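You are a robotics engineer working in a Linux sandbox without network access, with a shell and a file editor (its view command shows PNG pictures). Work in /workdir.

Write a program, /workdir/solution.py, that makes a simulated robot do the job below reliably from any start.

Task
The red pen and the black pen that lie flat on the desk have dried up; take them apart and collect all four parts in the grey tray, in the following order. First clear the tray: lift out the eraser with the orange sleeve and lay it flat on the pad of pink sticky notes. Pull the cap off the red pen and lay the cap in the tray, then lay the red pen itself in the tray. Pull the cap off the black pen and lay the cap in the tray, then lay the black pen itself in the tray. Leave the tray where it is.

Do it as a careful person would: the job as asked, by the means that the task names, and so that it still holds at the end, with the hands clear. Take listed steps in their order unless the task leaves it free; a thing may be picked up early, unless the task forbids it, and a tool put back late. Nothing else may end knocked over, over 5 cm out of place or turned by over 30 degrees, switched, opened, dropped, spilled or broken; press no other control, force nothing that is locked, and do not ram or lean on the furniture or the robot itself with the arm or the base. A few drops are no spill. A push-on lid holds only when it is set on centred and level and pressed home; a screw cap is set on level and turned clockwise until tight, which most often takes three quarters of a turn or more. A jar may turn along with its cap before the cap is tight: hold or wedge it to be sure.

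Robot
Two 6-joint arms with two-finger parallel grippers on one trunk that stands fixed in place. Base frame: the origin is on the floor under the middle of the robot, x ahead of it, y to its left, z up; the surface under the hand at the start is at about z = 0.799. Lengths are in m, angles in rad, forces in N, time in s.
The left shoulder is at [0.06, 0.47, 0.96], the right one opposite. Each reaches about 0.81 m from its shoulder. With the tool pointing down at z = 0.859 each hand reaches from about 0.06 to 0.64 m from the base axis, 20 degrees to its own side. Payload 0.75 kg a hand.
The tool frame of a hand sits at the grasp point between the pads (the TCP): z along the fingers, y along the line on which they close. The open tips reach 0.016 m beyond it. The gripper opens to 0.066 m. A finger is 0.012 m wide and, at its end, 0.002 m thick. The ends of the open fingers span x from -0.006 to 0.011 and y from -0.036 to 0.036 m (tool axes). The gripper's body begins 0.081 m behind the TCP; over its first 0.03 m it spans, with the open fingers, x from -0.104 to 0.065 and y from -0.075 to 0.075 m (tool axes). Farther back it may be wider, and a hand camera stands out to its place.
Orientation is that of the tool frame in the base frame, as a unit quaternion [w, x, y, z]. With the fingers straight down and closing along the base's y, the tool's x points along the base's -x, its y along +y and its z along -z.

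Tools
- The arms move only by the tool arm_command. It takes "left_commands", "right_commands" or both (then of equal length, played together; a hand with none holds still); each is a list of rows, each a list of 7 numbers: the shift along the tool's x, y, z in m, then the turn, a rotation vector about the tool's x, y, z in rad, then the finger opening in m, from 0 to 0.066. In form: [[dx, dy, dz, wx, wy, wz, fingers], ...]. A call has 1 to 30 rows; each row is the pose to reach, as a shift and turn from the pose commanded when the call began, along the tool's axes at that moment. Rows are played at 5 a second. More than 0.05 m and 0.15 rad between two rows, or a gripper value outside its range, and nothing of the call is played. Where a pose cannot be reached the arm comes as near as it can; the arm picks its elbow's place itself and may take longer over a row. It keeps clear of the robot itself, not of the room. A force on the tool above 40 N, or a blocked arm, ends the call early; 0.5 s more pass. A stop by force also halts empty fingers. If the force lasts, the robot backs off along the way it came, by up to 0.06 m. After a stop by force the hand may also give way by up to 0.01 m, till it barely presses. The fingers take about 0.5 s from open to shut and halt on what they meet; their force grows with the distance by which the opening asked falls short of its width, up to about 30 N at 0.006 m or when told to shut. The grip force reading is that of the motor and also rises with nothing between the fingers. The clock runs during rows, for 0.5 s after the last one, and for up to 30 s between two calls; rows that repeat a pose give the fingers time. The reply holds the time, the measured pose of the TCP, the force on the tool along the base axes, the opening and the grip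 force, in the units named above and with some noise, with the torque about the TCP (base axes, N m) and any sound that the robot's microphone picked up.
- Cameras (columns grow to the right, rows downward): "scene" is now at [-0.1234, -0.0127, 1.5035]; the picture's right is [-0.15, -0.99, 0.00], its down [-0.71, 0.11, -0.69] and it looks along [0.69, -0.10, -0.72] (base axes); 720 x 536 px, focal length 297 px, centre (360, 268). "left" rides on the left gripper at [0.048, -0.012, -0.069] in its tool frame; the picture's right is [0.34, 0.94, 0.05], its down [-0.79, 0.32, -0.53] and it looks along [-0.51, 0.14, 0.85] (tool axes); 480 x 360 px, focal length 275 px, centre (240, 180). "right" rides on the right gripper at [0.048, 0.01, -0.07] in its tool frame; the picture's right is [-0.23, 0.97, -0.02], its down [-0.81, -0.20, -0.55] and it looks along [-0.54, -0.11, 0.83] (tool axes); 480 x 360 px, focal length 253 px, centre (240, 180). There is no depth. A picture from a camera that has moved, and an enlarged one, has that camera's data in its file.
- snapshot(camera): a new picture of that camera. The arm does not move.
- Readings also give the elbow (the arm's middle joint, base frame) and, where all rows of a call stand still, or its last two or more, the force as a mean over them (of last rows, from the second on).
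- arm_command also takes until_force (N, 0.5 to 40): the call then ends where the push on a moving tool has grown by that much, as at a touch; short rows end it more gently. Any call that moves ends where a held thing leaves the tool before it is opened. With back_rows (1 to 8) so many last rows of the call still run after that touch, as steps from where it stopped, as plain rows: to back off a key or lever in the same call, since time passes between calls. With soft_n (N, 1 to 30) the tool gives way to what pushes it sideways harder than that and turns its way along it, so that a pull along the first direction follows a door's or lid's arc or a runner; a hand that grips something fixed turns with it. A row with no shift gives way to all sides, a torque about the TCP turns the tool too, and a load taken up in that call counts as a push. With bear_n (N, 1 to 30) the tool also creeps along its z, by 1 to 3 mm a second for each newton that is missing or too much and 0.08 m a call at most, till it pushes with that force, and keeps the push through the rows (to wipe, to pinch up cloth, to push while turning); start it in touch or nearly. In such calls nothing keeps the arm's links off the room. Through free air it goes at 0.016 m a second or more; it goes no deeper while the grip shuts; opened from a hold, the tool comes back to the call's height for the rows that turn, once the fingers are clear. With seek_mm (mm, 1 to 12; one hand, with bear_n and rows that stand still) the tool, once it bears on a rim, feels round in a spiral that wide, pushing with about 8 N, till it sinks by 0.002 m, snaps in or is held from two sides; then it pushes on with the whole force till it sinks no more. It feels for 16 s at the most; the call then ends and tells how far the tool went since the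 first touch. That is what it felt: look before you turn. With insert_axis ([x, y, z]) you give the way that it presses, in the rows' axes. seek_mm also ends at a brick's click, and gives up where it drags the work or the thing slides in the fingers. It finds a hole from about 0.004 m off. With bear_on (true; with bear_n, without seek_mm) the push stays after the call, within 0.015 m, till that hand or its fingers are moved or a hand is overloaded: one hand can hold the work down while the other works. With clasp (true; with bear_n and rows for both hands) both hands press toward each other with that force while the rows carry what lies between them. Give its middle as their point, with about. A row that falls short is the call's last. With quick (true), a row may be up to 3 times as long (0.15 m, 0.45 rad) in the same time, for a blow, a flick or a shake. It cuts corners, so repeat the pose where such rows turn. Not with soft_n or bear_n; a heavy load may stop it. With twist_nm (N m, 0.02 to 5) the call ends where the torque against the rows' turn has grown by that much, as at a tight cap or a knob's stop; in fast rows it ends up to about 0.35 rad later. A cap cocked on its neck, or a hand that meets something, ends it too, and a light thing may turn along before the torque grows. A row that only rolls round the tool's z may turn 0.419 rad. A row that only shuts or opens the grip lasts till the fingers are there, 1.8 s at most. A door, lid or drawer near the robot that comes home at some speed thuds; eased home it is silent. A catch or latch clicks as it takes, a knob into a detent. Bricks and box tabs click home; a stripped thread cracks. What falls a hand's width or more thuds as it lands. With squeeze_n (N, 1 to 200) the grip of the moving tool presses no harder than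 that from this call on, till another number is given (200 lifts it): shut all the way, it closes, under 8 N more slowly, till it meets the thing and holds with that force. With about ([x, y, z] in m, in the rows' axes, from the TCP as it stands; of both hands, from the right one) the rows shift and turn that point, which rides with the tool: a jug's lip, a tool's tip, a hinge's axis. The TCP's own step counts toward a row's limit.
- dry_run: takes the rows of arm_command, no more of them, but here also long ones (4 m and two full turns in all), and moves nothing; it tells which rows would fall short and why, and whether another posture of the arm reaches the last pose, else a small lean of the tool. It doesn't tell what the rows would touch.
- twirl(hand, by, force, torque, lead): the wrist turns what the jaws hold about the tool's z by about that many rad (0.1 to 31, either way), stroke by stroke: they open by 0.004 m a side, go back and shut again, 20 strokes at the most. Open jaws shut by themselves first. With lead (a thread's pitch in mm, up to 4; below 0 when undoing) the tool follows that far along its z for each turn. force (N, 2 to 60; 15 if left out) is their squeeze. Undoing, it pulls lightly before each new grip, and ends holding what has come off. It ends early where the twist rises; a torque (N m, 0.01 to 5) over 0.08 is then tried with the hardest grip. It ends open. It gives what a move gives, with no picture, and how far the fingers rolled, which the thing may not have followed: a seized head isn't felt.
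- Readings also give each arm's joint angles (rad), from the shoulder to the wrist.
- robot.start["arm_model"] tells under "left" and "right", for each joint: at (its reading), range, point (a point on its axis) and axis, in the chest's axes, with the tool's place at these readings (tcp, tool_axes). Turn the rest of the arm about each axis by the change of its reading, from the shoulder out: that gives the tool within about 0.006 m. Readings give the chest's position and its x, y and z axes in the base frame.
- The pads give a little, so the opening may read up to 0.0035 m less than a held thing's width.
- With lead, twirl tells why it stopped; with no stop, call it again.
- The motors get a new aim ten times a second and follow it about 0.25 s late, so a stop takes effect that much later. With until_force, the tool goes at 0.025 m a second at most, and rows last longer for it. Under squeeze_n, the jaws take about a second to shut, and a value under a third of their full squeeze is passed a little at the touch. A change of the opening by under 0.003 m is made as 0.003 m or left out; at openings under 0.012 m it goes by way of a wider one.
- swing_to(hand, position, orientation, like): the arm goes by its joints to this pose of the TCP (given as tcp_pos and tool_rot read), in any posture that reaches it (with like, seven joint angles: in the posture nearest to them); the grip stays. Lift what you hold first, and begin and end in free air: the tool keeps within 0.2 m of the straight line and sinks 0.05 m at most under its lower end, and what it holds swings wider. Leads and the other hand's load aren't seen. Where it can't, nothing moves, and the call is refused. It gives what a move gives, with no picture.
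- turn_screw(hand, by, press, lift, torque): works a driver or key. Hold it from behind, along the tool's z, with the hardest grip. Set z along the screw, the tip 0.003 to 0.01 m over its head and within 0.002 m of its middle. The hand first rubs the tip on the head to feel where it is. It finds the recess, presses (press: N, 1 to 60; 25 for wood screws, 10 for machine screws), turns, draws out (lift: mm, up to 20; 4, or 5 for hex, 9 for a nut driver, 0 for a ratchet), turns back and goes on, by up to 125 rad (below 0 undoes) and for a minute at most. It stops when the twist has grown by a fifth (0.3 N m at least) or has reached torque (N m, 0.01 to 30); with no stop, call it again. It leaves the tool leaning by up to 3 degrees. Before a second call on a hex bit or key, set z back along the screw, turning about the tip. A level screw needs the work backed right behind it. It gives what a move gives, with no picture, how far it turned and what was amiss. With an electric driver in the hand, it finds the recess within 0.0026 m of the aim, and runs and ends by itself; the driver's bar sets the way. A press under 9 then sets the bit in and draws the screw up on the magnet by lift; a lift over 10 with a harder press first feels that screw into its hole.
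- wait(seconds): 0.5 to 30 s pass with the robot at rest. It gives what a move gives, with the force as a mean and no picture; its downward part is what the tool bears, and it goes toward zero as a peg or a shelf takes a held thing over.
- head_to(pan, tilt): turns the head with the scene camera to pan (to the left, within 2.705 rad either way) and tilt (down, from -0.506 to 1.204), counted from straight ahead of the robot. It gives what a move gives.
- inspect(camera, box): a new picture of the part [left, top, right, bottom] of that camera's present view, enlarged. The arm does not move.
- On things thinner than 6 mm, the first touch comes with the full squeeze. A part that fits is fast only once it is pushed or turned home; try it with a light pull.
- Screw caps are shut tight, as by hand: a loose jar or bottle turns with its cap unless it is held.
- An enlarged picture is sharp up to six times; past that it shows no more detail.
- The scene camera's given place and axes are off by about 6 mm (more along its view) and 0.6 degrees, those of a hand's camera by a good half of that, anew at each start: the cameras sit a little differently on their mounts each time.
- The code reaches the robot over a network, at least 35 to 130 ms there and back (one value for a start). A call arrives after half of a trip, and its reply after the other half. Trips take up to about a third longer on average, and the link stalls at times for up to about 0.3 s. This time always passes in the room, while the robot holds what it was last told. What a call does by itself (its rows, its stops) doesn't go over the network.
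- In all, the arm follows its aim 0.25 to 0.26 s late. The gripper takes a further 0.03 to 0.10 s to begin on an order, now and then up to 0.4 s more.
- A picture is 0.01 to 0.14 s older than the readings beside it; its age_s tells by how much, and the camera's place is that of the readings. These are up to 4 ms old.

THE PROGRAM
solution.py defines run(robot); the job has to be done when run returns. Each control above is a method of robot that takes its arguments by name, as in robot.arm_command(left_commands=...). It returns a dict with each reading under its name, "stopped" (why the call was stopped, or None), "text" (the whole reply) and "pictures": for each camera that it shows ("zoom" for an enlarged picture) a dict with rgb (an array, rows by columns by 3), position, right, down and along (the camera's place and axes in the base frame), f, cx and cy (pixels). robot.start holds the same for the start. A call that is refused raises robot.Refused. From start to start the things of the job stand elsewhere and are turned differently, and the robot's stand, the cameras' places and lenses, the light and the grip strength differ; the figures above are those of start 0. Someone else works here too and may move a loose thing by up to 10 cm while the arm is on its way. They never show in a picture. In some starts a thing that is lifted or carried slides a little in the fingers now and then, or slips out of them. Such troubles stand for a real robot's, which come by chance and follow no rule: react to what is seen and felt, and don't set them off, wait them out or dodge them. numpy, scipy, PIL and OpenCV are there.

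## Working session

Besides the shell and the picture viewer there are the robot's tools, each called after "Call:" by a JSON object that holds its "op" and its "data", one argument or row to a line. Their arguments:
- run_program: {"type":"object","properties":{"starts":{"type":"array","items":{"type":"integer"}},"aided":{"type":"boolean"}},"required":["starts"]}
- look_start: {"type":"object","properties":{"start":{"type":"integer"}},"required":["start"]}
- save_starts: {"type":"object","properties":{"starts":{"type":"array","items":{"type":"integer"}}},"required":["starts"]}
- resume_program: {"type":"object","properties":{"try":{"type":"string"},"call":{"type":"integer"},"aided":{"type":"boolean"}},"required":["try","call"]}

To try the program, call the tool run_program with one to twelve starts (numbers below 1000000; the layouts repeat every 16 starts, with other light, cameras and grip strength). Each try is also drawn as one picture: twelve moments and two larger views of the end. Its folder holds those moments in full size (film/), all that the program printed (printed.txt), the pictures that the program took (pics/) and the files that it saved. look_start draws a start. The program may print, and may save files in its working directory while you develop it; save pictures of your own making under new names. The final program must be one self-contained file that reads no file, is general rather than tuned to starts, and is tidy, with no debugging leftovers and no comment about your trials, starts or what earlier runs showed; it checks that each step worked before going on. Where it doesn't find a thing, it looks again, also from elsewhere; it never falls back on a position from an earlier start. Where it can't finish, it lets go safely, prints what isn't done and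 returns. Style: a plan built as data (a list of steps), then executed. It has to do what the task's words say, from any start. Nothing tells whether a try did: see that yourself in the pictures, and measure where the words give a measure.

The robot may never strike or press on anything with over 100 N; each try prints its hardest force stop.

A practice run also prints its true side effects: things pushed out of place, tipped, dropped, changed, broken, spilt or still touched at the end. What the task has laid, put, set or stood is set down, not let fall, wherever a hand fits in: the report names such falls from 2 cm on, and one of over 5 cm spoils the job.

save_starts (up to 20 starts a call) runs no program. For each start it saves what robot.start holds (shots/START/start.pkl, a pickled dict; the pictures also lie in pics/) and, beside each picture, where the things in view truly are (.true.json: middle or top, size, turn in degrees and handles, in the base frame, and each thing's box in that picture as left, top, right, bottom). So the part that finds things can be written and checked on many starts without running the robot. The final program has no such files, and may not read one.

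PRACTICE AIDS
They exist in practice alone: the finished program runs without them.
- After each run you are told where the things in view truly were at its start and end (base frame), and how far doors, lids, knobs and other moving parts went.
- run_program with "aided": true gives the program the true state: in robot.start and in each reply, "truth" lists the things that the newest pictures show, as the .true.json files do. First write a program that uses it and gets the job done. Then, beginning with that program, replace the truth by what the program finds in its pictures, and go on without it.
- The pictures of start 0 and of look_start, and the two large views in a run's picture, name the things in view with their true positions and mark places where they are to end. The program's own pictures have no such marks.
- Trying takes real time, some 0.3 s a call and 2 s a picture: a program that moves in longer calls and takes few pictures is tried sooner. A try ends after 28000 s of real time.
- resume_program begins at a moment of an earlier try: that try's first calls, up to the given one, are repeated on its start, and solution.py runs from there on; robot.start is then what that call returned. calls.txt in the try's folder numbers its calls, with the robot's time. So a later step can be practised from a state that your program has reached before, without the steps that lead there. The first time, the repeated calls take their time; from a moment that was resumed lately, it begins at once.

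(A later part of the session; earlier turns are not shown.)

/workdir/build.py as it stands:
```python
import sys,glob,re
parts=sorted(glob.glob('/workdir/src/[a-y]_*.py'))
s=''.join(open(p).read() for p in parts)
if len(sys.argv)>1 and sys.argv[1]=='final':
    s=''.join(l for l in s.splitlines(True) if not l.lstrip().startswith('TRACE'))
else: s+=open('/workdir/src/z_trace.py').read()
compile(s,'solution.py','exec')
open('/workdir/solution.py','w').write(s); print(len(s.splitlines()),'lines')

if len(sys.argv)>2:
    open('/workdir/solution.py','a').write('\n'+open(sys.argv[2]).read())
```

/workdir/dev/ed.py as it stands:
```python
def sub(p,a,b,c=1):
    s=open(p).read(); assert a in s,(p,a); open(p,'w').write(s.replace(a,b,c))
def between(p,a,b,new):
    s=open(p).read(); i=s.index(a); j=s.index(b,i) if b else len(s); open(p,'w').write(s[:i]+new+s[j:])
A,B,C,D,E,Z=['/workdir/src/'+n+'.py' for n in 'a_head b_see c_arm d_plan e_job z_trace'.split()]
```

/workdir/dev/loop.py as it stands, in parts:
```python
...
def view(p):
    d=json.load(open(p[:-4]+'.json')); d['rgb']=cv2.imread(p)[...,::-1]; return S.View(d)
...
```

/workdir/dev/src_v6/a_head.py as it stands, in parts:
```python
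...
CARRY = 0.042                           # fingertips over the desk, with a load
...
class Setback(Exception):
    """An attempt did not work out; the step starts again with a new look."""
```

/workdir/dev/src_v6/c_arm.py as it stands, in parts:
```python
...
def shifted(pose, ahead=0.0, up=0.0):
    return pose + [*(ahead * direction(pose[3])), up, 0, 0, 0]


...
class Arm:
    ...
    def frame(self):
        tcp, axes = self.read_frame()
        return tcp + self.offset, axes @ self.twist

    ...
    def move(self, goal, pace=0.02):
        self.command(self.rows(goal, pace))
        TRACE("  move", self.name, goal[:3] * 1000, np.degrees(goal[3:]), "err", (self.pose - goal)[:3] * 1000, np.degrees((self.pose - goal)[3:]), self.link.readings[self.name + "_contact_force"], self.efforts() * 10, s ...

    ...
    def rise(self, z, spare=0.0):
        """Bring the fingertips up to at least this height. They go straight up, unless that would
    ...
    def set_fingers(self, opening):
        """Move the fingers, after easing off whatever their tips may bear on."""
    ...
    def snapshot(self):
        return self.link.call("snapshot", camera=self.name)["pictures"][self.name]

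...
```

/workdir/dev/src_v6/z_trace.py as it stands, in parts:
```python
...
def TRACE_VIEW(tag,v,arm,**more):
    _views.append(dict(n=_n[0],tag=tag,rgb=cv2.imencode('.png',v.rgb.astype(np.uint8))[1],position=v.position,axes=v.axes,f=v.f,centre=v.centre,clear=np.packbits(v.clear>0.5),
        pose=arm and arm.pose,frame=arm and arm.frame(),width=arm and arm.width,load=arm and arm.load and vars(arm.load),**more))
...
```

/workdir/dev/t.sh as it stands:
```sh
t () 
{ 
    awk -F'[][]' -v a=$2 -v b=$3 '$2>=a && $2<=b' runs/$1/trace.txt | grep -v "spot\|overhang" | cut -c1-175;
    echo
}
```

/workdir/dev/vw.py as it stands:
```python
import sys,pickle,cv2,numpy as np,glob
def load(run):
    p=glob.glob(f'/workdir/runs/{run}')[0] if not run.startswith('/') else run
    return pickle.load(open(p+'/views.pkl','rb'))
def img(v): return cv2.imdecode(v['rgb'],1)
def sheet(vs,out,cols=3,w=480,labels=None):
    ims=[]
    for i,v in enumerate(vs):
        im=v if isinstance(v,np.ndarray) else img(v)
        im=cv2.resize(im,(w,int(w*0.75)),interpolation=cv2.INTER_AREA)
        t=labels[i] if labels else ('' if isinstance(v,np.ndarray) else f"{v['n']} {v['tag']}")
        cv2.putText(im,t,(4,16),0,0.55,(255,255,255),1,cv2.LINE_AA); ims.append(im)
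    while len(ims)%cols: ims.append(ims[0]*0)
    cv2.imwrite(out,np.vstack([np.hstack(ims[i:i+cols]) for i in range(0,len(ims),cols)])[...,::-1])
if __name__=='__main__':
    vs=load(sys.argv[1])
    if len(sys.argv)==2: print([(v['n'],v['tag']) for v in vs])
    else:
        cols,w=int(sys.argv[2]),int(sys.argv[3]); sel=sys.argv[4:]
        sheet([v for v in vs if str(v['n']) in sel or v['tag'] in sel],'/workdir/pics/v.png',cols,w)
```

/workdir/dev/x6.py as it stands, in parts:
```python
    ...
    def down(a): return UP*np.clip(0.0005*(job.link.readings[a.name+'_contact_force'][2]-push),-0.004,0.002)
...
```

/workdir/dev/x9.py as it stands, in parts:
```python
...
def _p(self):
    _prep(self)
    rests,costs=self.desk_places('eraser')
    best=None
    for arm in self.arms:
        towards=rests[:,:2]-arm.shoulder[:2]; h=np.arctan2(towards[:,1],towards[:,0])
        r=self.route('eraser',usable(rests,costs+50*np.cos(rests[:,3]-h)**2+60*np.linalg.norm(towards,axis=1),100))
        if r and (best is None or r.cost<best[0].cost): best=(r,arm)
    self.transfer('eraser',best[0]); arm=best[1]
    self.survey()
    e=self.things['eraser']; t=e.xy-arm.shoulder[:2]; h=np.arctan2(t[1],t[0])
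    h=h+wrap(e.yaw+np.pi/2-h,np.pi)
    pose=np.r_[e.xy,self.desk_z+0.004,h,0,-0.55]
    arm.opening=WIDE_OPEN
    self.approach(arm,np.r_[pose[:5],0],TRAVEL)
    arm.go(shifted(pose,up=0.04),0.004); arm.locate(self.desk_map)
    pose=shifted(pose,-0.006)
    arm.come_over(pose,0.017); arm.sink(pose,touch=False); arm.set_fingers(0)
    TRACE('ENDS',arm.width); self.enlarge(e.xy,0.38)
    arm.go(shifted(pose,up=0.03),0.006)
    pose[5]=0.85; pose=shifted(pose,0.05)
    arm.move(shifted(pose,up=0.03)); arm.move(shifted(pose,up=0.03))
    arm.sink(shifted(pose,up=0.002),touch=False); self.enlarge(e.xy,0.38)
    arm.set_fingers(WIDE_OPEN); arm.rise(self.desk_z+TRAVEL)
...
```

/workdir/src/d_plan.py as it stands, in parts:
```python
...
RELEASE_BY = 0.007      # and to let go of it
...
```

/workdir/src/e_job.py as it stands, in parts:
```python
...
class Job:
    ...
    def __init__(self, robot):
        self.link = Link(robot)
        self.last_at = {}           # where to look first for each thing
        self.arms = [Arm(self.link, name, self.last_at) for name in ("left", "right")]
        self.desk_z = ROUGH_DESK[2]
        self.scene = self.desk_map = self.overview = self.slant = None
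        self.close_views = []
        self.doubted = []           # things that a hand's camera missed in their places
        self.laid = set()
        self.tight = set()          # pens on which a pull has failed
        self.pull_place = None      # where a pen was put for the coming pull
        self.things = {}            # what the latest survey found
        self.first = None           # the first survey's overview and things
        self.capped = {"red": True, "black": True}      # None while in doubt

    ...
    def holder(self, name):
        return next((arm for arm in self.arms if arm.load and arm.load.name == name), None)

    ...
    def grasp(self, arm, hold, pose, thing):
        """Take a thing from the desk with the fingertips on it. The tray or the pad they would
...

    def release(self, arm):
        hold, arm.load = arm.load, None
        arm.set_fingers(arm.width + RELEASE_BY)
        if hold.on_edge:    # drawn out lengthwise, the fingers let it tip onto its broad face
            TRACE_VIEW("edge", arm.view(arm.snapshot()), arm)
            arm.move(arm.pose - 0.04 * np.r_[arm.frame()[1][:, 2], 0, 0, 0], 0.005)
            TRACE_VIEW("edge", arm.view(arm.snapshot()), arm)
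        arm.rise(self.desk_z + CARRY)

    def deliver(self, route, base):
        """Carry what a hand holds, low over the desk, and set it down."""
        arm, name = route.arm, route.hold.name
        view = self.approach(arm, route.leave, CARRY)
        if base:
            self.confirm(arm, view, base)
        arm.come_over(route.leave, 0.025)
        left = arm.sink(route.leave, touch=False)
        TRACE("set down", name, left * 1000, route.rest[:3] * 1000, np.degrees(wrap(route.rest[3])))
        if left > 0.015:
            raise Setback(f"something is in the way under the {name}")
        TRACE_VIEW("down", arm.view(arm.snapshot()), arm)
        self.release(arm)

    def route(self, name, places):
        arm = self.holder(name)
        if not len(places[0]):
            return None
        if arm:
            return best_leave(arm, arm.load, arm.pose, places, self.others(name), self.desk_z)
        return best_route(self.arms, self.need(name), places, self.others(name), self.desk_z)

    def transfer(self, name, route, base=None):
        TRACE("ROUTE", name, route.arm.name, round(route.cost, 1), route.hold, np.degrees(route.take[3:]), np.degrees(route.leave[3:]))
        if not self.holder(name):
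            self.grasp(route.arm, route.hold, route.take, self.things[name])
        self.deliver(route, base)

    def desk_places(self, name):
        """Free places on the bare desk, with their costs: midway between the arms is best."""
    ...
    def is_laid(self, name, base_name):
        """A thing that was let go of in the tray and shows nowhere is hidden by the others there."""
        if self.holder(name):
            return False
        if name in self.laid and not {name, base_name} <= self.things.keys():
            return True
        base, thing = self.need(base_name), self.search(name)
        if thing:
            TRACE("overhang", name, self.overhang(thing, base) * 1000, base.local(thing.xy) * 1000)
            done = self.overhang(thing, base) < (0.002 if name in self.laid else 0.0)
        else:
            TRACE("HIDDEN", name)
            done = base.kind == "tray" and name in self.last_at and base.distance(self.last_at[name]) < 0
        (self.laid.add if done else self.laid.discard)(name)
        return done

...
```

Call:
{"op": "run_program", "data": {
  "starts": [209,1001,1009],
  "aided": true
}}

```text
start 209: the program ran to its end; ended at 168 s after 146 calls; force stops 0; side effects: none; picture: runs/040_start209/film.png
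truly, at the start (base frame, m): eraser middle [0.595, -0.019, 0.813], turned 19.0 degrees; pink sticky notes middle [0.422, 0.062, 0.809], turned -59.0 degrees; red pen middle [0.452, -0.08, 0.809], turned -8.0 degrees; grey stamp tray middle [0.595, -0.019, 0.815], turned 19.0 degrees; grey stamp tray top [0.595, -0.019, 0.808], turned 19.0 degrees; black pen middle [0.381, -0.084, 0.809], turned 12.0 degrees; black pen cap middle [0.392, -0.135, 0.81], turned 12.0 degrees; red pen cap middle [0.446, -0.131, 0.81], turned -8.0 degrees; stamped sheet middle [0.618, -0.333, 0.804], its own corners [[0.518, -0.229, 0.806], [0.518, -0.441, 0.804], [0.722, -0.439, 0.807], [0.717, -0.224, 0.804]], 100% lying open; blank white sheet middle [0.574, 0.34, 0.804], its own corners [[0.49, 0.437, 0.807], [0.51, 0.228, 0.808], [0.657, 0.242, 0.804], [0.638, 0.451, 0.804]], 100% lying open; violet ink pad lid middle [0.553, -0.527, 0.816], turned to -0.0 degrees (shut 0.0, open 178.0); violet ink pad middle [0.553, -0.528, 0.809], turned -133.0 degrees
truly, at the end (base frame, m): eraser middle [0.432, 0.075, 0.819], turned -85.0 degrees; pink sticky notes middle [0.42, 0.068, 0.809], turned -58.0 degrees; red pen middle [0.452, -0.08, 0.809], turned -8.0 degrees; grey stamp tray middle [0.595, -0.02, 0.815], turned 19.0 degrees; grey stamp tray top [0.595, -0.02, 0.808], turned 19.0 degrees; black pen middle [0.381, -0.084, 0.809], turned 12.0 degrees; violet ink pad lid middle [0.553, -0.527, 0.816], turned to -0.0 degrees (shut 0.0, open 178.0); yellow slip middle [0.539, 0.568, 0.804], its own corners [[0.489, 0.644, 0.807], [0.485, 0.496, 0.804], [0.59, 0.493, 0.807], [0.594, 0.641, 0.804]], 100% lying open; violet ink pad middle [0.553, -0.528, 0.809], turned -133.0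 degrees; blank white sheet middle [0.574, 0.34, 0.804], its own corners [[0.49, 0.437, 0.807], [0.51, 0.228, 0.808], [0.657, 0.242, 0.804], [0.638, 0.451, 0.804]], 100% lying open; black pen cap middle [0.392, -0.135, 0.81], turned 12.0 degrees; stamped sheet middle [0.618, -0.333, 0.804], its own corners [[0.518, -0.229, 0.806], [0.518, -0.441, 0.804], [0.722, -0.439, 0.807], [0.717, -0.224, 0.804]], 100% lying open; red pen cap middle [0.446, -0.131, 0.81], turned -8.0 degrees; cream stamp middle [0.662, -0.591, 0.823], turned 72.0 degrees
truly, parts that move: violet ink pad lid turns from 0 (shut) to 178 (open) degrees: -0 at the start, -0 to -0 on the way, -0 at the end; red ink pad lid turns from 0 (shut) to 178 (open) degrees: -0 at the start, -0 to -0 on the way, -0 at the end
Trying to lay the eraser on the pad: the pad does not show where it was
Done: the eraser lies on the pad and the four parts lie in the tray.

start 1001: the program ran to its end; ended at 140 s after 120 calls; force stops 0; side effects: none; picture: runs/040_start1001/film.png
truly, at the start (base frame, m): eraser middle [0.631, -0.096, 0.808], turned 3.0 degrees; pink sticky notes middle [0.518, -0.006, 0.804], turned 95.0 degrees; red pen middle [0.495, -0.163, 0.804], turned 8.0 degrees; grey stamp tray middle [0.631, -0.096, 0.809], turned 3.0 degrees; grey stamp tray top [0.631, -0.096, 0.802], turned 3.0 degrees; black pen middle [0.44, -0.156, 0.804], turned 22.0 degrees; black pen cap middle [0.46, -0.204, 0.805], turned 22.0 degrees; red pen cap middle [0.503, -0.214, 0.805], turned 8.0 degrees; blank white sheet middle [0.592, 0.264, 0.799], its own corners [[0.505, 0.358, 0.801], [0.532, 0.15, 0.802], [0.679, 0.169, 0.798], [0.652, 0.378, 0.798]], 100% lying open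; red ink pad lid middle [0.729, 0.206, 0.81], turned to -0.0 degrees (shut 0.0, open 178.0); red ink pad middle [0.729, 0.206, 0.803], turned -64.0 degrees
truly, at the end (base frame, m): eraser middle [0.518, -0.006, 0.815], turned 50.0 degrees; pink sticky notes middle [0.518, -0.006, 0.804], turned 95.0 degrees; red pen middle [0.495, -0.163, 0.804], turned 8.0 degrees; grey stamp tray middle [0.631, -0.096, 0.809], turned 3.0 degrees; grey stamp tray top [0.631, -0.096, 0.802], turned 3.0 degrees; black pen middle [0.44, -0.156, 0.804], turned 22.0 degrees; yellow slip middle [0.549, 0.491, 0.799], its own corners [[0.496, 0.565, 0.801], [0.497, 0.417, 0.798], [0.602, 0.418, 0.802], [0.601, 0.566, 0.798]], 100% lying open; black pen cap middle [0.46, -0.204, 0.805], turned 22.0 degrees; violet ink pad lid middle [0.573, -0.612, 0.81], turned to -0.0 degrees (shut 0.0, open 178.0); violet ink pad middle [0.573, -0.613, 0.803], turned -77.0 degrees; red pen cap middle [0.503, -0.214, 0.805], turned 8.0 degrees; blank white sheet middle [0.592, 0.264, 0.799], its own corners [[0.505, 0.358, 0.801], [0.532, 0.15, 0.802], [0.679, 0.169, 0.798], [0.652, 0.378, 0.798]], 100% lying open
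truly, parts that move: red ink pad lid turns from 0 (shut) to 178 (open) degrees: -0 at the start, -0 to -0 on the way, -0 at the end; violet ink pad lid turns from 0 (shut) to 178 (open) degrees: -0 at the start, -0 to -0 on the way, -0 at the end
Done: the eraser lies on the pad and the four parts lie in the tray.

start 1009: the program ran to its end; ended at 255 s after 190 calls; force stops 0; side effects: notes was pushed out of place; picture: runs/040_start1009/film.png
truly, at the start (base frame, m): eraser middle [0.595, -0.019, 0.813], turned 19.0 degrees; pink sticky notes middle [0.422, 0.062, 0.809], turned -59.0 degrees; red pen middle [0.452, -0.08, 0.809], turned -8.0 degrees; grey stamp tray middle [0.595, -0.019, 0.815], turned 19.0 degrees; grey stamp tray top [0.595, -0.019, 0.808], turned 19.0 degrees; black pen middle [0.381, -0.084, 0.809], turned 12.0 degrees; black pen cap middle [0.392, -0.135, 0.81], turned 12.0 degrees; red pen cap middle [0.446, -0.131, 0.81], turned -8.0 degrees; blank white sheet middle [0.574, 0.34, 0.804], its own corners [[0.49, 0.437, 0.807], [0.51, 0.228, 0.808], [0.657, 0.242, 0.804], [0.638, 0.451, 0.804]], 100% lying open; red ink pad lid middle [0.712, 0.286, 0.816], turned to -0.0 degrees (shut 0.0, open 178.0); red ink pad middle [0.713, 0.286, 0.809], turned -39.0 degrees; stamped sheet middle [0.618, -0.333, 0.804], its own corners [[0.518, -0.229, 0.806], [0.518, -0.441, 0.804], [0.722, -0.439, 0.807], [0.717, -0.224, 0.804]], 100% lying open
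truly, at the end (base frame, m): eraser middle [0.447, -0.021, 0.819], turned -99.0 degrees; pink sticky notes middle [0.448, -0.02, 0.809], turned -54.0 degrees; red pen middle [0.468, -0.148, 0.809], turned -37.0 degrees; grey stamp tray middle [0.594, -0.019, 0.815], turned 19.0 degrees; grey stamp tray top [0.594, -0.019, 0.808], turned 19.0 degrees; black pen middle [0.381, -0.084, 0.809], turned 12.0 degrees; violet ink pad lid middle [0.553, -0.527, 0.816], turned to -0.0 degrees (shut 0.0, open 178.0); violet ink pad middle [0.553, -0.528, 0.809], turned -133.0 degrees; yellow slip middle [0.539, 0.568, 0.804], its own corners [[0.489, 0.644, 0.807], [0.485, 0.496, 0.804], [0.59, 0.493, 0.807], [0.594, 0.641, 0.804]], 100% lying open; red pen cap middle [0.437, -0.19, 0.81], turned -37.0 degrees; blank white sheet middle [0.574, 0.34, 0.804], its own corners [[0.49, 0.437, 0.807], [0.51, 0.228, 0.808], [0.657, 0.242, 0.804], [0.638, 0.451, 0.804]], 100% lying open; black pen cap middle [0.392, -0.135, 0.81], turned 12.0 degrees; stamped sheet middle [0.618, -0.333, 0.804], its own corners [[0.518, -0.229, 0.806], [0.518, -0.441, 0.804], [0.722, -0.439, 0.807], [0.717, -0.224, 0.804]], 100% lying open
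truly, parts that move: red ink pad lid turns from 0 (shut) to 178 (open) degrees: -0 at the start, -0 to -0 on the way, -0 at the end; violet ink pad lid turns from 0 (shut) to 178 (open) degrees: -0 at the start, -0 to -0 on the way, -0 at the end
Trying to lay the eraser on the pad: the pad does not show where it was
Done: the eraser lies on the pad and the four parts lie in the tray.
```

```bash
cd /workdir && source dev/t.sh; grep "grasped\|ENDS\|ROUTE\|spot pad\|PRINT\|still there? pad\|set down" runs/040_start1009/trace.txt | cut -c1-210;  grep "grasped\|ENDS\|ROUTE\|spot pad\|PRINT\|still there? pad\|set down" runs/040_start209/trace.txt | cut -c1-210; python3 dev/vw.py 040_start1009 | tr -d "()'" | cut -c300-
```

```text
[15]    spot pad (array([433.8,  72.8]), -58, 1.01, 0.98)
[16]    spot pad (array([433.2,  72.9]), 31, 1.0, 1.0)
[18] ROUTE eraser right 28.8 Hold(name='eraser', along=-0.009, skew=0.0, lean=0.7330382858376184, width=0.020633870967741934) [17.  0. 42.] [45.  0. 42.]
[36] grasped Hold(name='eraser', along=-0.009, skew=0.0, lean=0.7330382858376184, width=0.020633870967741934) 0.02 23.8 0.512 [-1.   0.3  1.8]
[48] set down eraser -0.401 [350.  140.  800.2] 45.0
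[57]    spot pad (array([433.4,  73.1]), 32, 1.0, 1.0)
[71] ENDS 0.057
[92]    spot pad (array([433.5,  72.7]), 32, 0.99, 1.0)
[97] ROUTE eraser left 1.7 Hold(name='eraser', along=0.006, skew=3.0019663134302466, lean=0.5585053606381855, width=0.02058749313629403) [17.1  0.  32. ] [-21.5   0.   32. ]
[108] grasped Hold(name='eraser', along=0.006, skew=3.0019663134302466, lean=0.5585053606381855, width=0.02058749313629403) 0.01 23.9 7.1 [3.6 0.1 0.1]
[114] still there? pad 0.121 0.507 [ 4. -2.]
[114] PRINT Trying to lay the eraser on the pad: the pad does not show where it was
[118]    spot pad None
[118]    spot pad (array([459.8, -10.1]), 36, 1.0, 0.97)
[119]    spot pad (array([459.1,  -9.6]), -144, 0.99, 0.98)
[122] ROUTE eraser left 6.3 Hold(name='eraser', along=0.006, skew=3.0019663134302466, lean=0.5585053606381855, width=0.01) [-89.6  -0.8  33.8] [-122.4   37.2   32. ]
[128] still there? pad 0.913 0.28 [ 0. -4.]
[137] set down eraser -0.137 [459.1  -9.6 810.1] 65.588
[147]    spot pad (array([459.2,  -9.4]), -54, 0.99, 0.83)
[149] ROUTE eraser right 2.4 Hold(name='eraser', along=-0.003, skew=3.141592653589793, lean=0.4363323129985824, width=0.020460358464182028) [54.6  0.  25. ] [80.8  0.  25. ]
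[165] grasped Hold(name='eraser', along=-0.003, skew=3.141592653589793, lean=0.4363323129985824, width=0.020460358464182028) 0.019 23.8 1.452 [-0.4  0.5  2.2]
[171] still there? pad 0.556 0.722 [-0.   1.5]
[180] set down eraser 0.458 [459.2  -9.4 810.1] -99.218
[188]    spot pad (array([459.2,  -9.5]), -54, 0.99, 0.98)
[190] PRINT Done: the eraser lies on the pad and the four parts lie in the tray.
[15]    spot pad (array([408.3,  74.9]), 32, 0.96, 1.0)
[16]    spot pad (array([407.9,  75.4]), 32, 0.96, 1.0)
[18] ROUTE eraser right 28.6 Hold(name='eraser', along=-0.003, skew=0.0, lean=0.7330382858376184, width=0.020336729397907025) [17.5  0.  42. ] [45.  0. 42.]
[41] grasped Hold(name='eraser', along=-0.003, skew=0.0, lean=0.7330382858376184, width=0.020336729397907025) 0.019 33.4 -1.96 [ 0.8 -2.1  1.6]
[52] set down eraser -0.675 [350.  140.  806.5] 45.0
[60]    spot pad (array([407.8,  75.2]), 32, 0.96, 1.0)
[75] ENDS 0.057
[96]    spot pad (array([409.7,  73.5]), -58, 0.96, 0.71)
[99] ROUTE eraser left 7.1 Hold(name='eraser', along=-0.003, skew=0.0, lean=0.5585053606381855, width=0.021019136918079908) [ 33.5 -12.   32. ] [-13.   0.  32.]
[113] grasped Hold(name='eraser', along=-0.003, skew=0.0, lean=0.5585053606381855, width=0.021019136918079908) 0.01 33.3 -1.509 [ 4.  -1.   3.1]
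[117] still there? pad 0.831 0.64 [-4.  8.]
[117] PRINT Trying to lay the eraser on the pad: the pad does not show where it was
[121]    spot pad (array([405.3,  81.2]), 32, 0.95, 1.0)
[123] ROUTE eraser left 6.2 Hold(name='eraser', along=-0.003, skew=0.0, lean=0.5585053606381855, width=0.0099) [-90.3  -0.6  34.1] [-87.8 -37.2  32. ]
[125] still there? pad 0.988 0.477 [ 0.  -0.5]
[134] set down eraser 0.414 [405.3  81.2 816. ] -87.782
[144]    spot pad (array([405.4,  81.1]), 122, 0.95, 0.87)
[146] PRINT Done: the eraser lies on the pad and the four parts lie in the tray.
oom, 96, zoom, 97, zoom, 100, left, 100, check, 103, check, 109, held, 112, left, 114, left, 114, check, 116, zoom, 117, zoom, 118, zoom, 119, zoom, 120, zoom, 121, zoom, 122, zoom, 124, left, 126, left, 128, left, 128, check, 138, down, 140, edge, 142, edge, 145, zoom, 146, zoom, 147, zoom, 148, zoom, 149, zoom, 152, right, 152, check, 155, check, 166, held, 169, right, 171, right, 171, check, 181, down, 186, zoom, 187, zoom, 188, zoom, 189, zoom, 190, zoom]
```

```bash
cd /workdir && source dev/t.sh; t 040_start1009 98 116; python3 dev/vw.py 040_start1009 3 420 92 109 114 119 140 142 147
```

```text
[98]   move left [347.   91.  868.2] [17.1  0.  32. ] err [ -4.7   7.9 -15.4] [-0.2  2.4  0.6] [-5.2, 15.1, 1.3] [-8. 10.] 0.039
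[99]   move left [347.   91.  868.2] [17.1  0.  32. ] err [ 1.1  0.  -1.2] [0.3 0.  0.3] [-0.5, 0.3, -7.7] [ 7.1 10. ] 0.039
[100] align 0.78 [-0.5  0.  -1. ] [-3.  -3.8 -1.3] 2
[100] still there? eraser 0.58 1.0 [4. 2.]
[101]   move left [366.1  96.8 817.2] [17.1  0.  32. ] err [-3.5  1.4  3.4] [-0.2  0.1 -0.2] [0.4, -2.7, 5.5] [ -9.3 -10.5] 0.039
[102]   move left [366.1  96.8 817.2] [17.1  0.  32. ] err [ 0.8  0.9 -1.3] [ 0.4 -0.1  0.1] [-7.9, 13.9, 3.9] [-9.8  8.5] 0.039
[103] still there? eraser 0.351 0.814 [ 4. -1.]
[104]   move left [366.6  98.7 811.9] [17.5 -0.1 32.1] err [ 0.7 -0.4  0.8] [0.  0.1 0.1] [-4.0, 5.7, 4.8] [-9.7 -0.9] 0.039
[105]   move left [367.3  98.3 808.7] [17.5  0.  32.2] err [ 1.  -0.1  0.7] [-0.1 -0.3 -0. ] [-1.0, -1.9, 5.3] [-9.4 -9. ] 0.039
[106]   move left [368.3  98.2 805.4] [17.5 -0.3 32.2] err [-0.2  0.1  2.6] [ 0.   0.1 -0.1] [-0.5, -2.4, 7.9] [-12.6 -12.9] 0.039
[107]   move left [368.1  98.3 804. ] [17.5 -0.2 32.1] err [ 1.1 -0.9  3.3] [ 0.1 -0.4  0.3] [-1.1, -2.4, 13.0] [-19.3 -19.1] 0.038
[108] grasped Hold(name='eraser', along=0.006, skew=3.0019663134302466, lean=0.5585053606381855, width=0.02058749313629403) 0.01 23.9 7.1 [3.6 0.1 0.1]
[110]   move left [369.8  96.9 842.2] [17.3 -0.7 32.5] err [-0.9 -0.8 -3.5] [-0.  -0.  -0.5] [1.0, 0.0, -9.6] [ 9.8 11.6] 0.01
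[111]   move left [390.5  88.8 842.2] [-21.5   0.   32. ] err [-1.1  0.3  0.2] [ 0.3  0.1 -0.1] [9.2, -15.9, -5.2] [  7.6 -11. ] 0.01
[112] align 0.64 [0.2 0.  0. ] [0.2 3.8 1. ] 6
[113]   move left [356.8 101.7 854.4] [-21.2   0.1  31.9] err [ 1.9 -1.7  3.1] [-0.2 -0.5  0.4] [10.0, -13.3, -5.3] [ 7.6 -9.4] 0.01
[114] align 0.7 [0.3 0.  0.1] [-0.3  3.1  0.6] 8
[114] still there? pad 0.121 0.507 [ 4. -2.]
[114] PRINT Trying to lay the eraser on the pad: the pad does not show where it was
[115]   move left [410.  400.  842.2] [-90.   0.  32.] err [-4.4 -2.2  5.5] [ 0.4 -0.8  1.8] [-13.2, -2.5, 0.7] [-6.4 12.2] 0.01
```

View /workdir/pics/v.png

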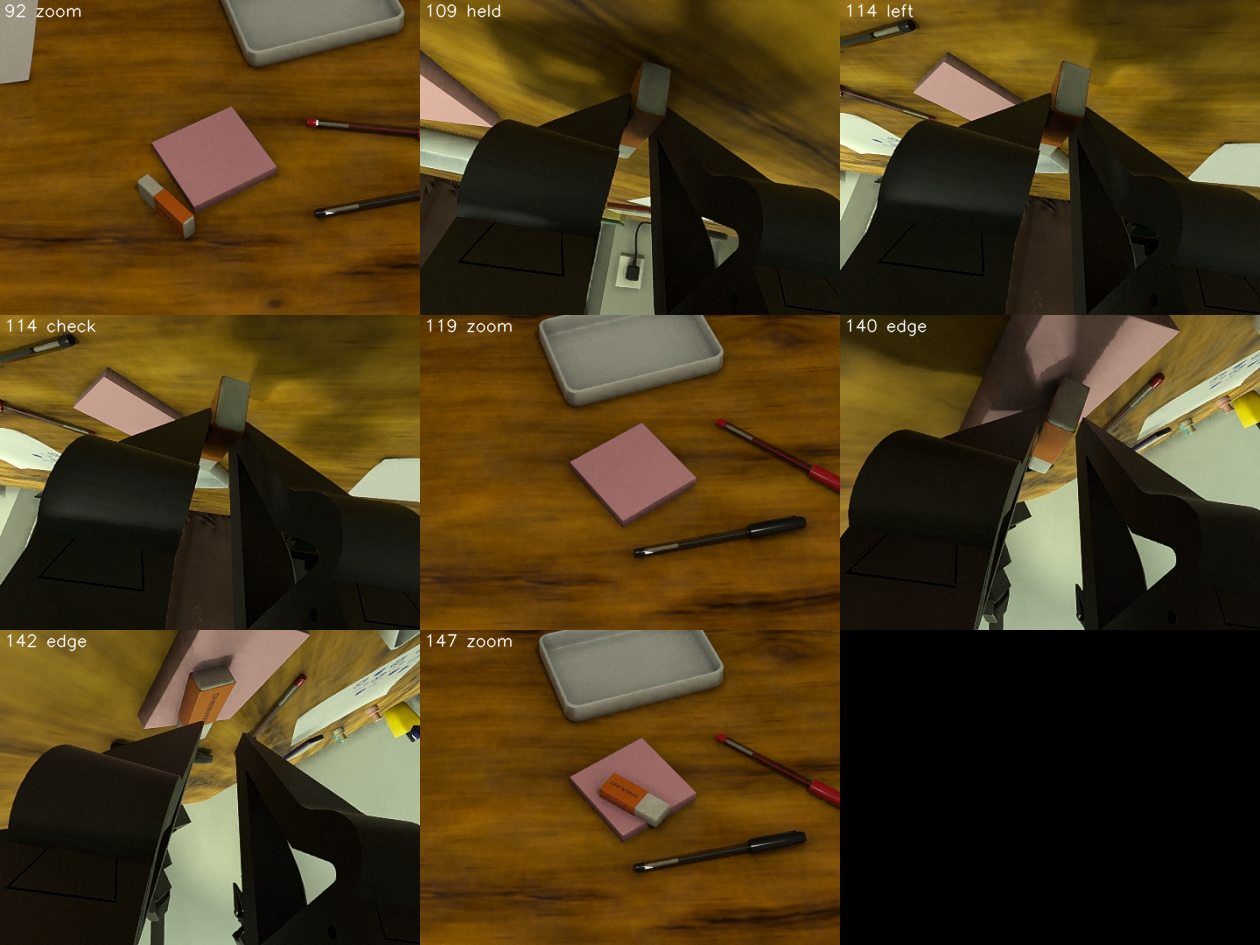

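```bash
cd /workdir && PYTHONPATH=dev python3 - <<'E'
from ed import *
sub(E,'''            self.grasp(route.arm, route.hold, route.take, self.things[name])
''','''            self.grasp(route.arm, route.hold, route.take, self.things[name])
            if route.arm.load.on_edge:
                raise Setback(f"the {name} stood on its edge and has to be set down another way")
''')
sub('dev/x9.py','; pose=shifted(pose,0.05)','; pose=shifted(pose,0.01)')
E
python3 build.py exp dev/x9.py
```

```text
1526 lines
```

Call:
{"op": "run_program", "data": {
  "starts": [209,1001,1009],
  "aided": true
}}

```text
start 209: the program ran to its end; ended at 166 s after 143 calls; force stops 0; side effects: none; picture: runs/041_start209/film.png
truly, at the start (base frame, m): eraser middle [0.595, -0.019, 0.813], turned 19.0 degrees; pink sticky notes middle [0.422, 0.062, 0.809], turned -59.0 degrees; red pen middle [0.452, -0.08, 0.809], turned -8.0 degrees; grey stamp tray middle [0.595, -0.019, 0.815], turned 19.0 degrees; grey stamp tray top [0.595, -0.019, 0.808], turned 19.0 degrees; black pen middle [0.381, -0.084, 0.809], turned 12.0 degrees; black pen cap middle [0.392, -0.135, 0.81], turned 12.0 degrees; red pen cap middle [0.446, -0.131, 0.81], turned -8.0 degrees; stamped sheet middle [0.618, -0.333, 0.804], its own corners [[0.518, -0.229, 0.806], [0.518, -0.441, 0.804], [0.722, -0.439, 0.807], [0.717, -0.224, 0.804]], 100% lying open; blank white sheet middle [0.574, 0.34, 0.804], its own corners [[0.49, 0.437, 0.807], [0.51, 0.228, 0.808], [0.657, 0.242, 0.804], [0.638, 0.451, 0.804]], 100% lying open; violet ink pad lid middle [0.553, -0.527, 0.816], turned to -0.0 degrees (shut 0.0, open 178.0); violet ink pad middle [0.553, -0.528, 0.809], turned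 -133.0 degrees
truly, at the end (base frame, m): eraser middle [0.416, 0.056, 0.824], turned 91.0 degrees; pink sticky notes middle [0.422, 0.062, 0.809], turned -59.0 degrees; red pen middle [0.452, -0.08, 0.809], turned -8.0 degrees; grey stamp tray middle [0.594, -0.02, 0.815], turned 19.0 degrees; grey stamp tray top [0.594, -0.02, 0.808], turned 19.0 degrees; black pen middle [0.381, -0.084, 0.809], turned 12.0 degrees; violet ink pad lid middle [0.553, -0.527, 0.816], turned to -0.0 degrees (shut 0.0, open 178.0); yellow slip middle [0.539, 0.568, 0.804], its own corners [[0.489, 0.644, 0.807], [0.485, 0.496, 0.804], [0.59, 0.493, 0.807], [0.594, 0.641, 0.804]], 100% lying open; violet ink pad middle [0.553, -0.528, 0.809], turned -133.0 degrees; blank white sheet middle [0.574, 0.34, 0.804], its own corners [[0.49, 0.437, 0.807], [0.51, 0.228, 0.808], [0.657, 0.242, 0.804], [0.638, 0.451, 0.804]], 100% lying open; black pen cap middle [0.392, -0.135, 0.81], turned 12.0 degrees; stamped sheet middle [0.618, -0.333, 0.804], its own corners [[0.518, -0.229, 0.806], [0.518, -0.441, 0.804], [0.722, -0.439, 0.807], [0.717, -0.224, 0.804]], 100% lying open; red pen cap middle [0.446, -0.131, 0.81], turned -8.0 degrees; cream stamp middle [0.662, -0.591, 0.823], turned 72.0 degrees
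truly, parts that move: violet ink pad lid turns from 0 (shut) to 178 (open) degrees: -0 at the start, -0 to -0 on the way, -0 at the end; red ink pad lid turns from 0 (shut) to 178 (open) degrees: -0 at the start, -0 to -0 on the way, -0 at the end
Trying to lay the eraser on the pad: the eraser stood on its edge and has to be set down another way
Done: the eraser lies on the pad and the four parts lie in the tray.

start 1001: the program ran to its end; ended at 36 s after 20 calls; force stops 0; side effects: none; picture: runs/041_start1001/film.png
truly, at the start (base frame, m): eraser middle [0.631, -0.096, 0.808], turned 3.0 degrees; pink sticky notes middle [0.518, -0.006, 0.804], turned 95.0 degrees; red pen middle [0.495, -0.163, 0.804], turned 8.0 degrees; grey stamp tray middle [0.631, -0.096, 0.809], turned 3.0 degrees; grey stamp tray top [0.631, -0.096, 0.802], turned 3.0 degrees; black pen middle [0.44, -0.156, 0.804], turned 22.0 degrees; black pen cap middle [0.46, -0.204, 0.805], turned 22.0 degrees; red pen cap middle [0.503, -0.214, 0.805], turned 8.0 degrees; blank white sheet middle [0.592, 0.264, 0.799], its own corners [[0.505, 0.358, 0.801], [0.532, 0.15, 0.802], [0.679, 0.169, 0.798], [0.652, 0.378, 0.798]], 100% lying open; red ink pad lid middle [0.729, 0.206, 0.81], turned to -0.0 degrees (shut 0.0, open 178.0); red ink pad middle [0.729, 0.206, 0.803], turned -64.0 degrees
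truly, at the end (base frame, m): eraser middle [0.623, -0.126, 0.808], turned 4.0 degrees; pink sticky notes middle [0.518, -0.006, 0.804], turned 95.0 degrees; red pen middle [0.495, -0.163, 0.804], turned 8.0 degrees; grey stamp tray middle [0.631, -0.096, 0.809], turned 3.0 degrees; grey stamp tray top [0.631, -0.096, 0.802], turned 3.0 degrees; black pen middle [0.44, -0.156, 0.804], turned 22.0 degrees; red pen cap middle [0.503, -0.214, 0.805], turned 8.0 degrees; black pen cap middle [0.46, -0.204, 0.805], turned 22.0 degrees; stamped sheet middle [0.662, -0.406, 0.799], its own corners [[0.558, -0.306, 0.801], [0.566, -0.518, 0.798], [0.77, -0.508, 0.802], [0.757, -0.294, 0.798]], 100% lying open; yellow slip middle [0.549, 0.491, 0.799], its own corners [[0.496, 0.565, 0.801], [0.497, 0.417, 0.798], [0.602, 0.418, 0.802], [0.601, 0.566, 0.798]], 100% lying open; red ink pad lid middle [0.729, 0.206, 0.81], turned to -0.0 degrees (shut 0.0, open 178.0); red ink pad middle [0.729, 0.206, 0.803], turned -64.0 degrees; blank white sheet middle [0.592, 0.264, 0.799], its own corners [[0.505, 0.358, 0.801], [0.532, 0.15, 0.802], [0.679, 0.169, 0.798], [0.652, 0.378, 0.798]], 100% lying open
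truly, parts that move: red ink pad lid turns from 0 (shut) to 178 (open) degrees: -0 at the start, -0 to -0 on the way, -0 at the end; violet ink pad lid turns from 0 (shut) to 178 (open) degrees: -0 at the start, -0 to -0 on the way, -0 at the end
the eraser does not show where it was
Not done: lay the eraser on the pad

start 1009: the program ran to its end; ended at 174 s after 137 calls; force stops 0; side effects: none; picture: runs/041_start1009/film.png
truly, at the start (base frame, m): eraser middle [0.595, -0.019, 0.813], turned 19.0 degrees; pink sticky notes middle [0.422, 0.062, 0.809], turned -59.0 degrees; red pen middle [0.452, -0.08, 0.809], turned -8.0 degrees; grey stamp tray middle [0.595, -0.019, 0.815], turned 19.0 degrees; grey stamp tray top [0.595, -0.019, 0.808], turned 19.0 degrees; black pen middle [0.381, -0.084, 0.809], turned 12.0 degrees; black pen cap middle [0.392, -0.135, 0.81], turned 12.0 degrees; red pen cap middle [0.446, -0.131, 0.81], turned -8.0 degrees; blank white sheet middle [0.574, 0.34, 0.804], its own corners [[0.49, 0.437, 0.807], [0.51, 0.228, 0.808], [0.657, 0.242, 0.804], [0.638, 0.451, 0.804]], 100% lying open; red ink pad lid middle [0.712, 0.286, 0.816], turned to -0.0 degrees (shut 0.0, open 178.0); red ink pad middle [0.713, 0.286, 0.809], turned -39.0 degrees; stamped sheet middle [0.618, -0.333, 0.804], its own corners [[0.518, -0.229, 0.806], [0.518, -0.441, 0.804], [0.722, -0.439, 0.807], [0.717, -0.224, 0.804]], 100% lying open
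truly, at the end (base frame, m): eraser middle [0.429, 0.068, 0.819], turned -83.0 degrees; pink sticky notes middle [0.422, 0.061, 0.809], turned -58.0 degrees; red pen middle [0.452, -0.08, 0.809], turned -8.0 degrees; grey stamp tray middle [0.594, -0.019, 0.815], turned 19.0 degrees; grey stamp tray top [0.594, -0.019, 0.808], turned 19.0 degrees; black pen middle [0.381, -0.084, 0.809], turned 12.0 degrees; violet ink pad lid middle [0.553, -0.527, 0.816], turned to -0.0 degrees (shut 0.0, open 178.0); violet ink pad middle [0.553, -0.528, 0.809], turned -133.0 degrees; yellow slip middle [0.539, 0.568, 0.804], its own corners [[0.489, 0.644, 0.807], [0.485, 0.496, 0.804], [0.59, 0.493, 0.807], [0.594, 0.641, 0.804]], 100% lying open; blank white sheet middle [0.574, 0.34, 0.804], its own corners [[0.49, 0.437, 0.807], [0.51, 0.228, 0.808], [0.657, 0.242, 0.804], [0.638, 0.451, 0.804]], 100% lying open; black pen cap middle [0.392, -0.135, 0.81], turned 12.0 degrees; red pen cap middle [0.446, -0.131, 0.81], turned -8.0 degrees; stamped sheet middle [0.618, -0.333, 0.804], its own corners [[0.518, -0.229, 0.806], [0.518, -0.441, 0.804], [0.722, -0.439, 0.807], [0.717, -0.224, 0.804]], 100% lying open
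truly, parts that move: red ink pad lid turns from 0 (shut) to 178 (open) degrees: -0 at the start, -0 to -0 on the way, -0 at the end; violet ink pad lid turns from 0 (shut) to 178 (open) degrees: -0 at the start, -0 to -0 on the way, -0 at the end
Trying to lay the eraser on the pad: the eraser stood on its edge and has to be set down another way
Done: the eraser lies on the pad and the four parts lie in the tray.
```

```bash
cd /workdir && source dev/t.sh; grep "grasped\|ROUTE" runs/041_start209/trace.txt | tail -3| cut -c1-220; t 041_start209 128 138; python3 - <<'E'
import sys; sys.path.insert(0,'dev')
from vw import *
vs=[]
for r in ('041_start209','041_start1009'):
    V=load(r); vs+=[v for v in V if v['tag'] in('edge','down')][-3:]
sheet(vs,'pics/v.png',3,420)
E
```

```text
[101] ROUTE eraser left 0.5 Hold(name='eraser', along=-0.003, skew=3.141592653589793, lean=0.4363323129985824, width=0.019425095473999267) [-146.    0.   25.] [-102.8    0.    25. ]
[113] grasped Hold(name='eraser', along=-0.003, skew=3.141592653589793, lean=0.4363323129985824, width=0.019425095473999267) 0.01 32.8 -0.736 [ 0.4 -0.7  0. ]
[121] ROUTE eraser left 6.2 Hold(name='eraser', along=-0.003, skew=3.141592653589793, lean=0.4363323129985824, width=0.0098) [-90.5  -0.5  27.2] [-87.7 -37.2  25. ]
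[128]   move left [407.2  70.7 838.1] [-87.8 -37.5  24.8] err [ 0.3 -0.3 -0.8] [ 0.2 -0.  -0.1] [0.3, 0.7, 3.1] [-7.8 -5.8] 0.01
[129]   move left [407.5  70.4 833.3] [-87.6 -37.6  24.7] err [-0.7  0.4  0.1] [-0.2  0.   0.1] [4.4, -1.7, 4.7] [-10.   -9.9] 0.01
[130]   move left [406.8  70.8 829.4] [-87.8 -37.5  24.8] err [-0.7  0.3 -2.1] [ 0.1 -0.1 -0.1] [-5.5, 4.4, 4.7] [-10.9  -5.6] 0.01
[131]   move left [406.   71.2 823.6] [-87.7 -37.7  24.7] err [-0.5  0.4 -0.4] [ 0.2 -0.3 -0.3] [-4.7, 3.9, 4.1] [-9.8 -5. ] 0.01
[131] set down eraser -0.441 [408.   75.1 816. ] 92.318
[135]   move left [427.4  88.9 851.8] [-87.8 -37.9  24.6] err [ 1.3 -1.4  1.6] [-0.3  0.4  0.4] [-29.1, 17.5, 1.3] [-9.8  3.2] 0.017
[137]   move left [403.4 103.1 874.5] [-88.1 -37.5  25.1] err [-0.1  0.6 -1.4] [ 0.2 -0.6 -0.5] [25.8, -16.7, -3.6] [ 9.1 -6.9] 0.017
[138]   move left [280.  470.  996.5] [-40.1   0.    0. ] err [ 3.8 -1.5 14.1] [-0.1 -0.6  2.3] [13.5, -1.1, 3.0] [ 5.5 -8.1] 0.017
```

View /workdir/pics/v.png

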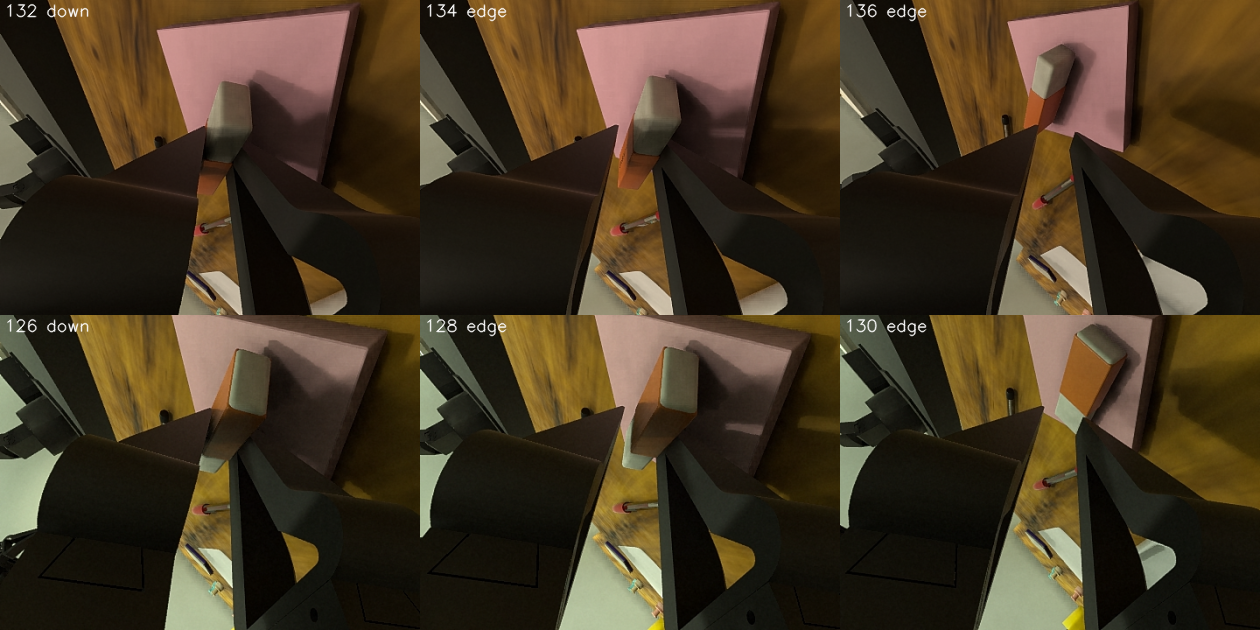

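```bash
cd /workdir && PYTHONPATH=dev python3 - <<'E'
from ed import *
between(E,'    def release(self, arm):','    def deliver(','''    def release(self, arm):
        """Let go of what has been set down. A thing on its edge tips over as the fingers draw aside."""
        self.tipped = arm.load.name if arm.load.on_edge else None
        arm.load = None
        arm.set_fingers(arm.width + RELEASE_BY)
        if self.tipped:
            TRACE_VIEW("edge", arm.view(arm.snapshot()), arm)
            arm.move(arm.pose - np.r_[arm.frame()[1][:, 2] * [0.05, 0.05, 0.02], 0, 0, 0], 0.005)
            TRACE_VIEW("edge", arm.view(arm.snapshot()), arm)
        arm.rise(self.desk_z + CARRY)

''')
sub(E,'''        self.laid = set()
''','''        self.laid = set()
        self.tipped = None          # what has to be gripped again to feel that it lies flat
''')
sub(E,'''        if self.holder(name):
            return False
''','''        if self.holder(name) or name == self.tipped:
            return False
''')
E
python3 build.py exp dev/x9.py
```

```text
1529 lines
```

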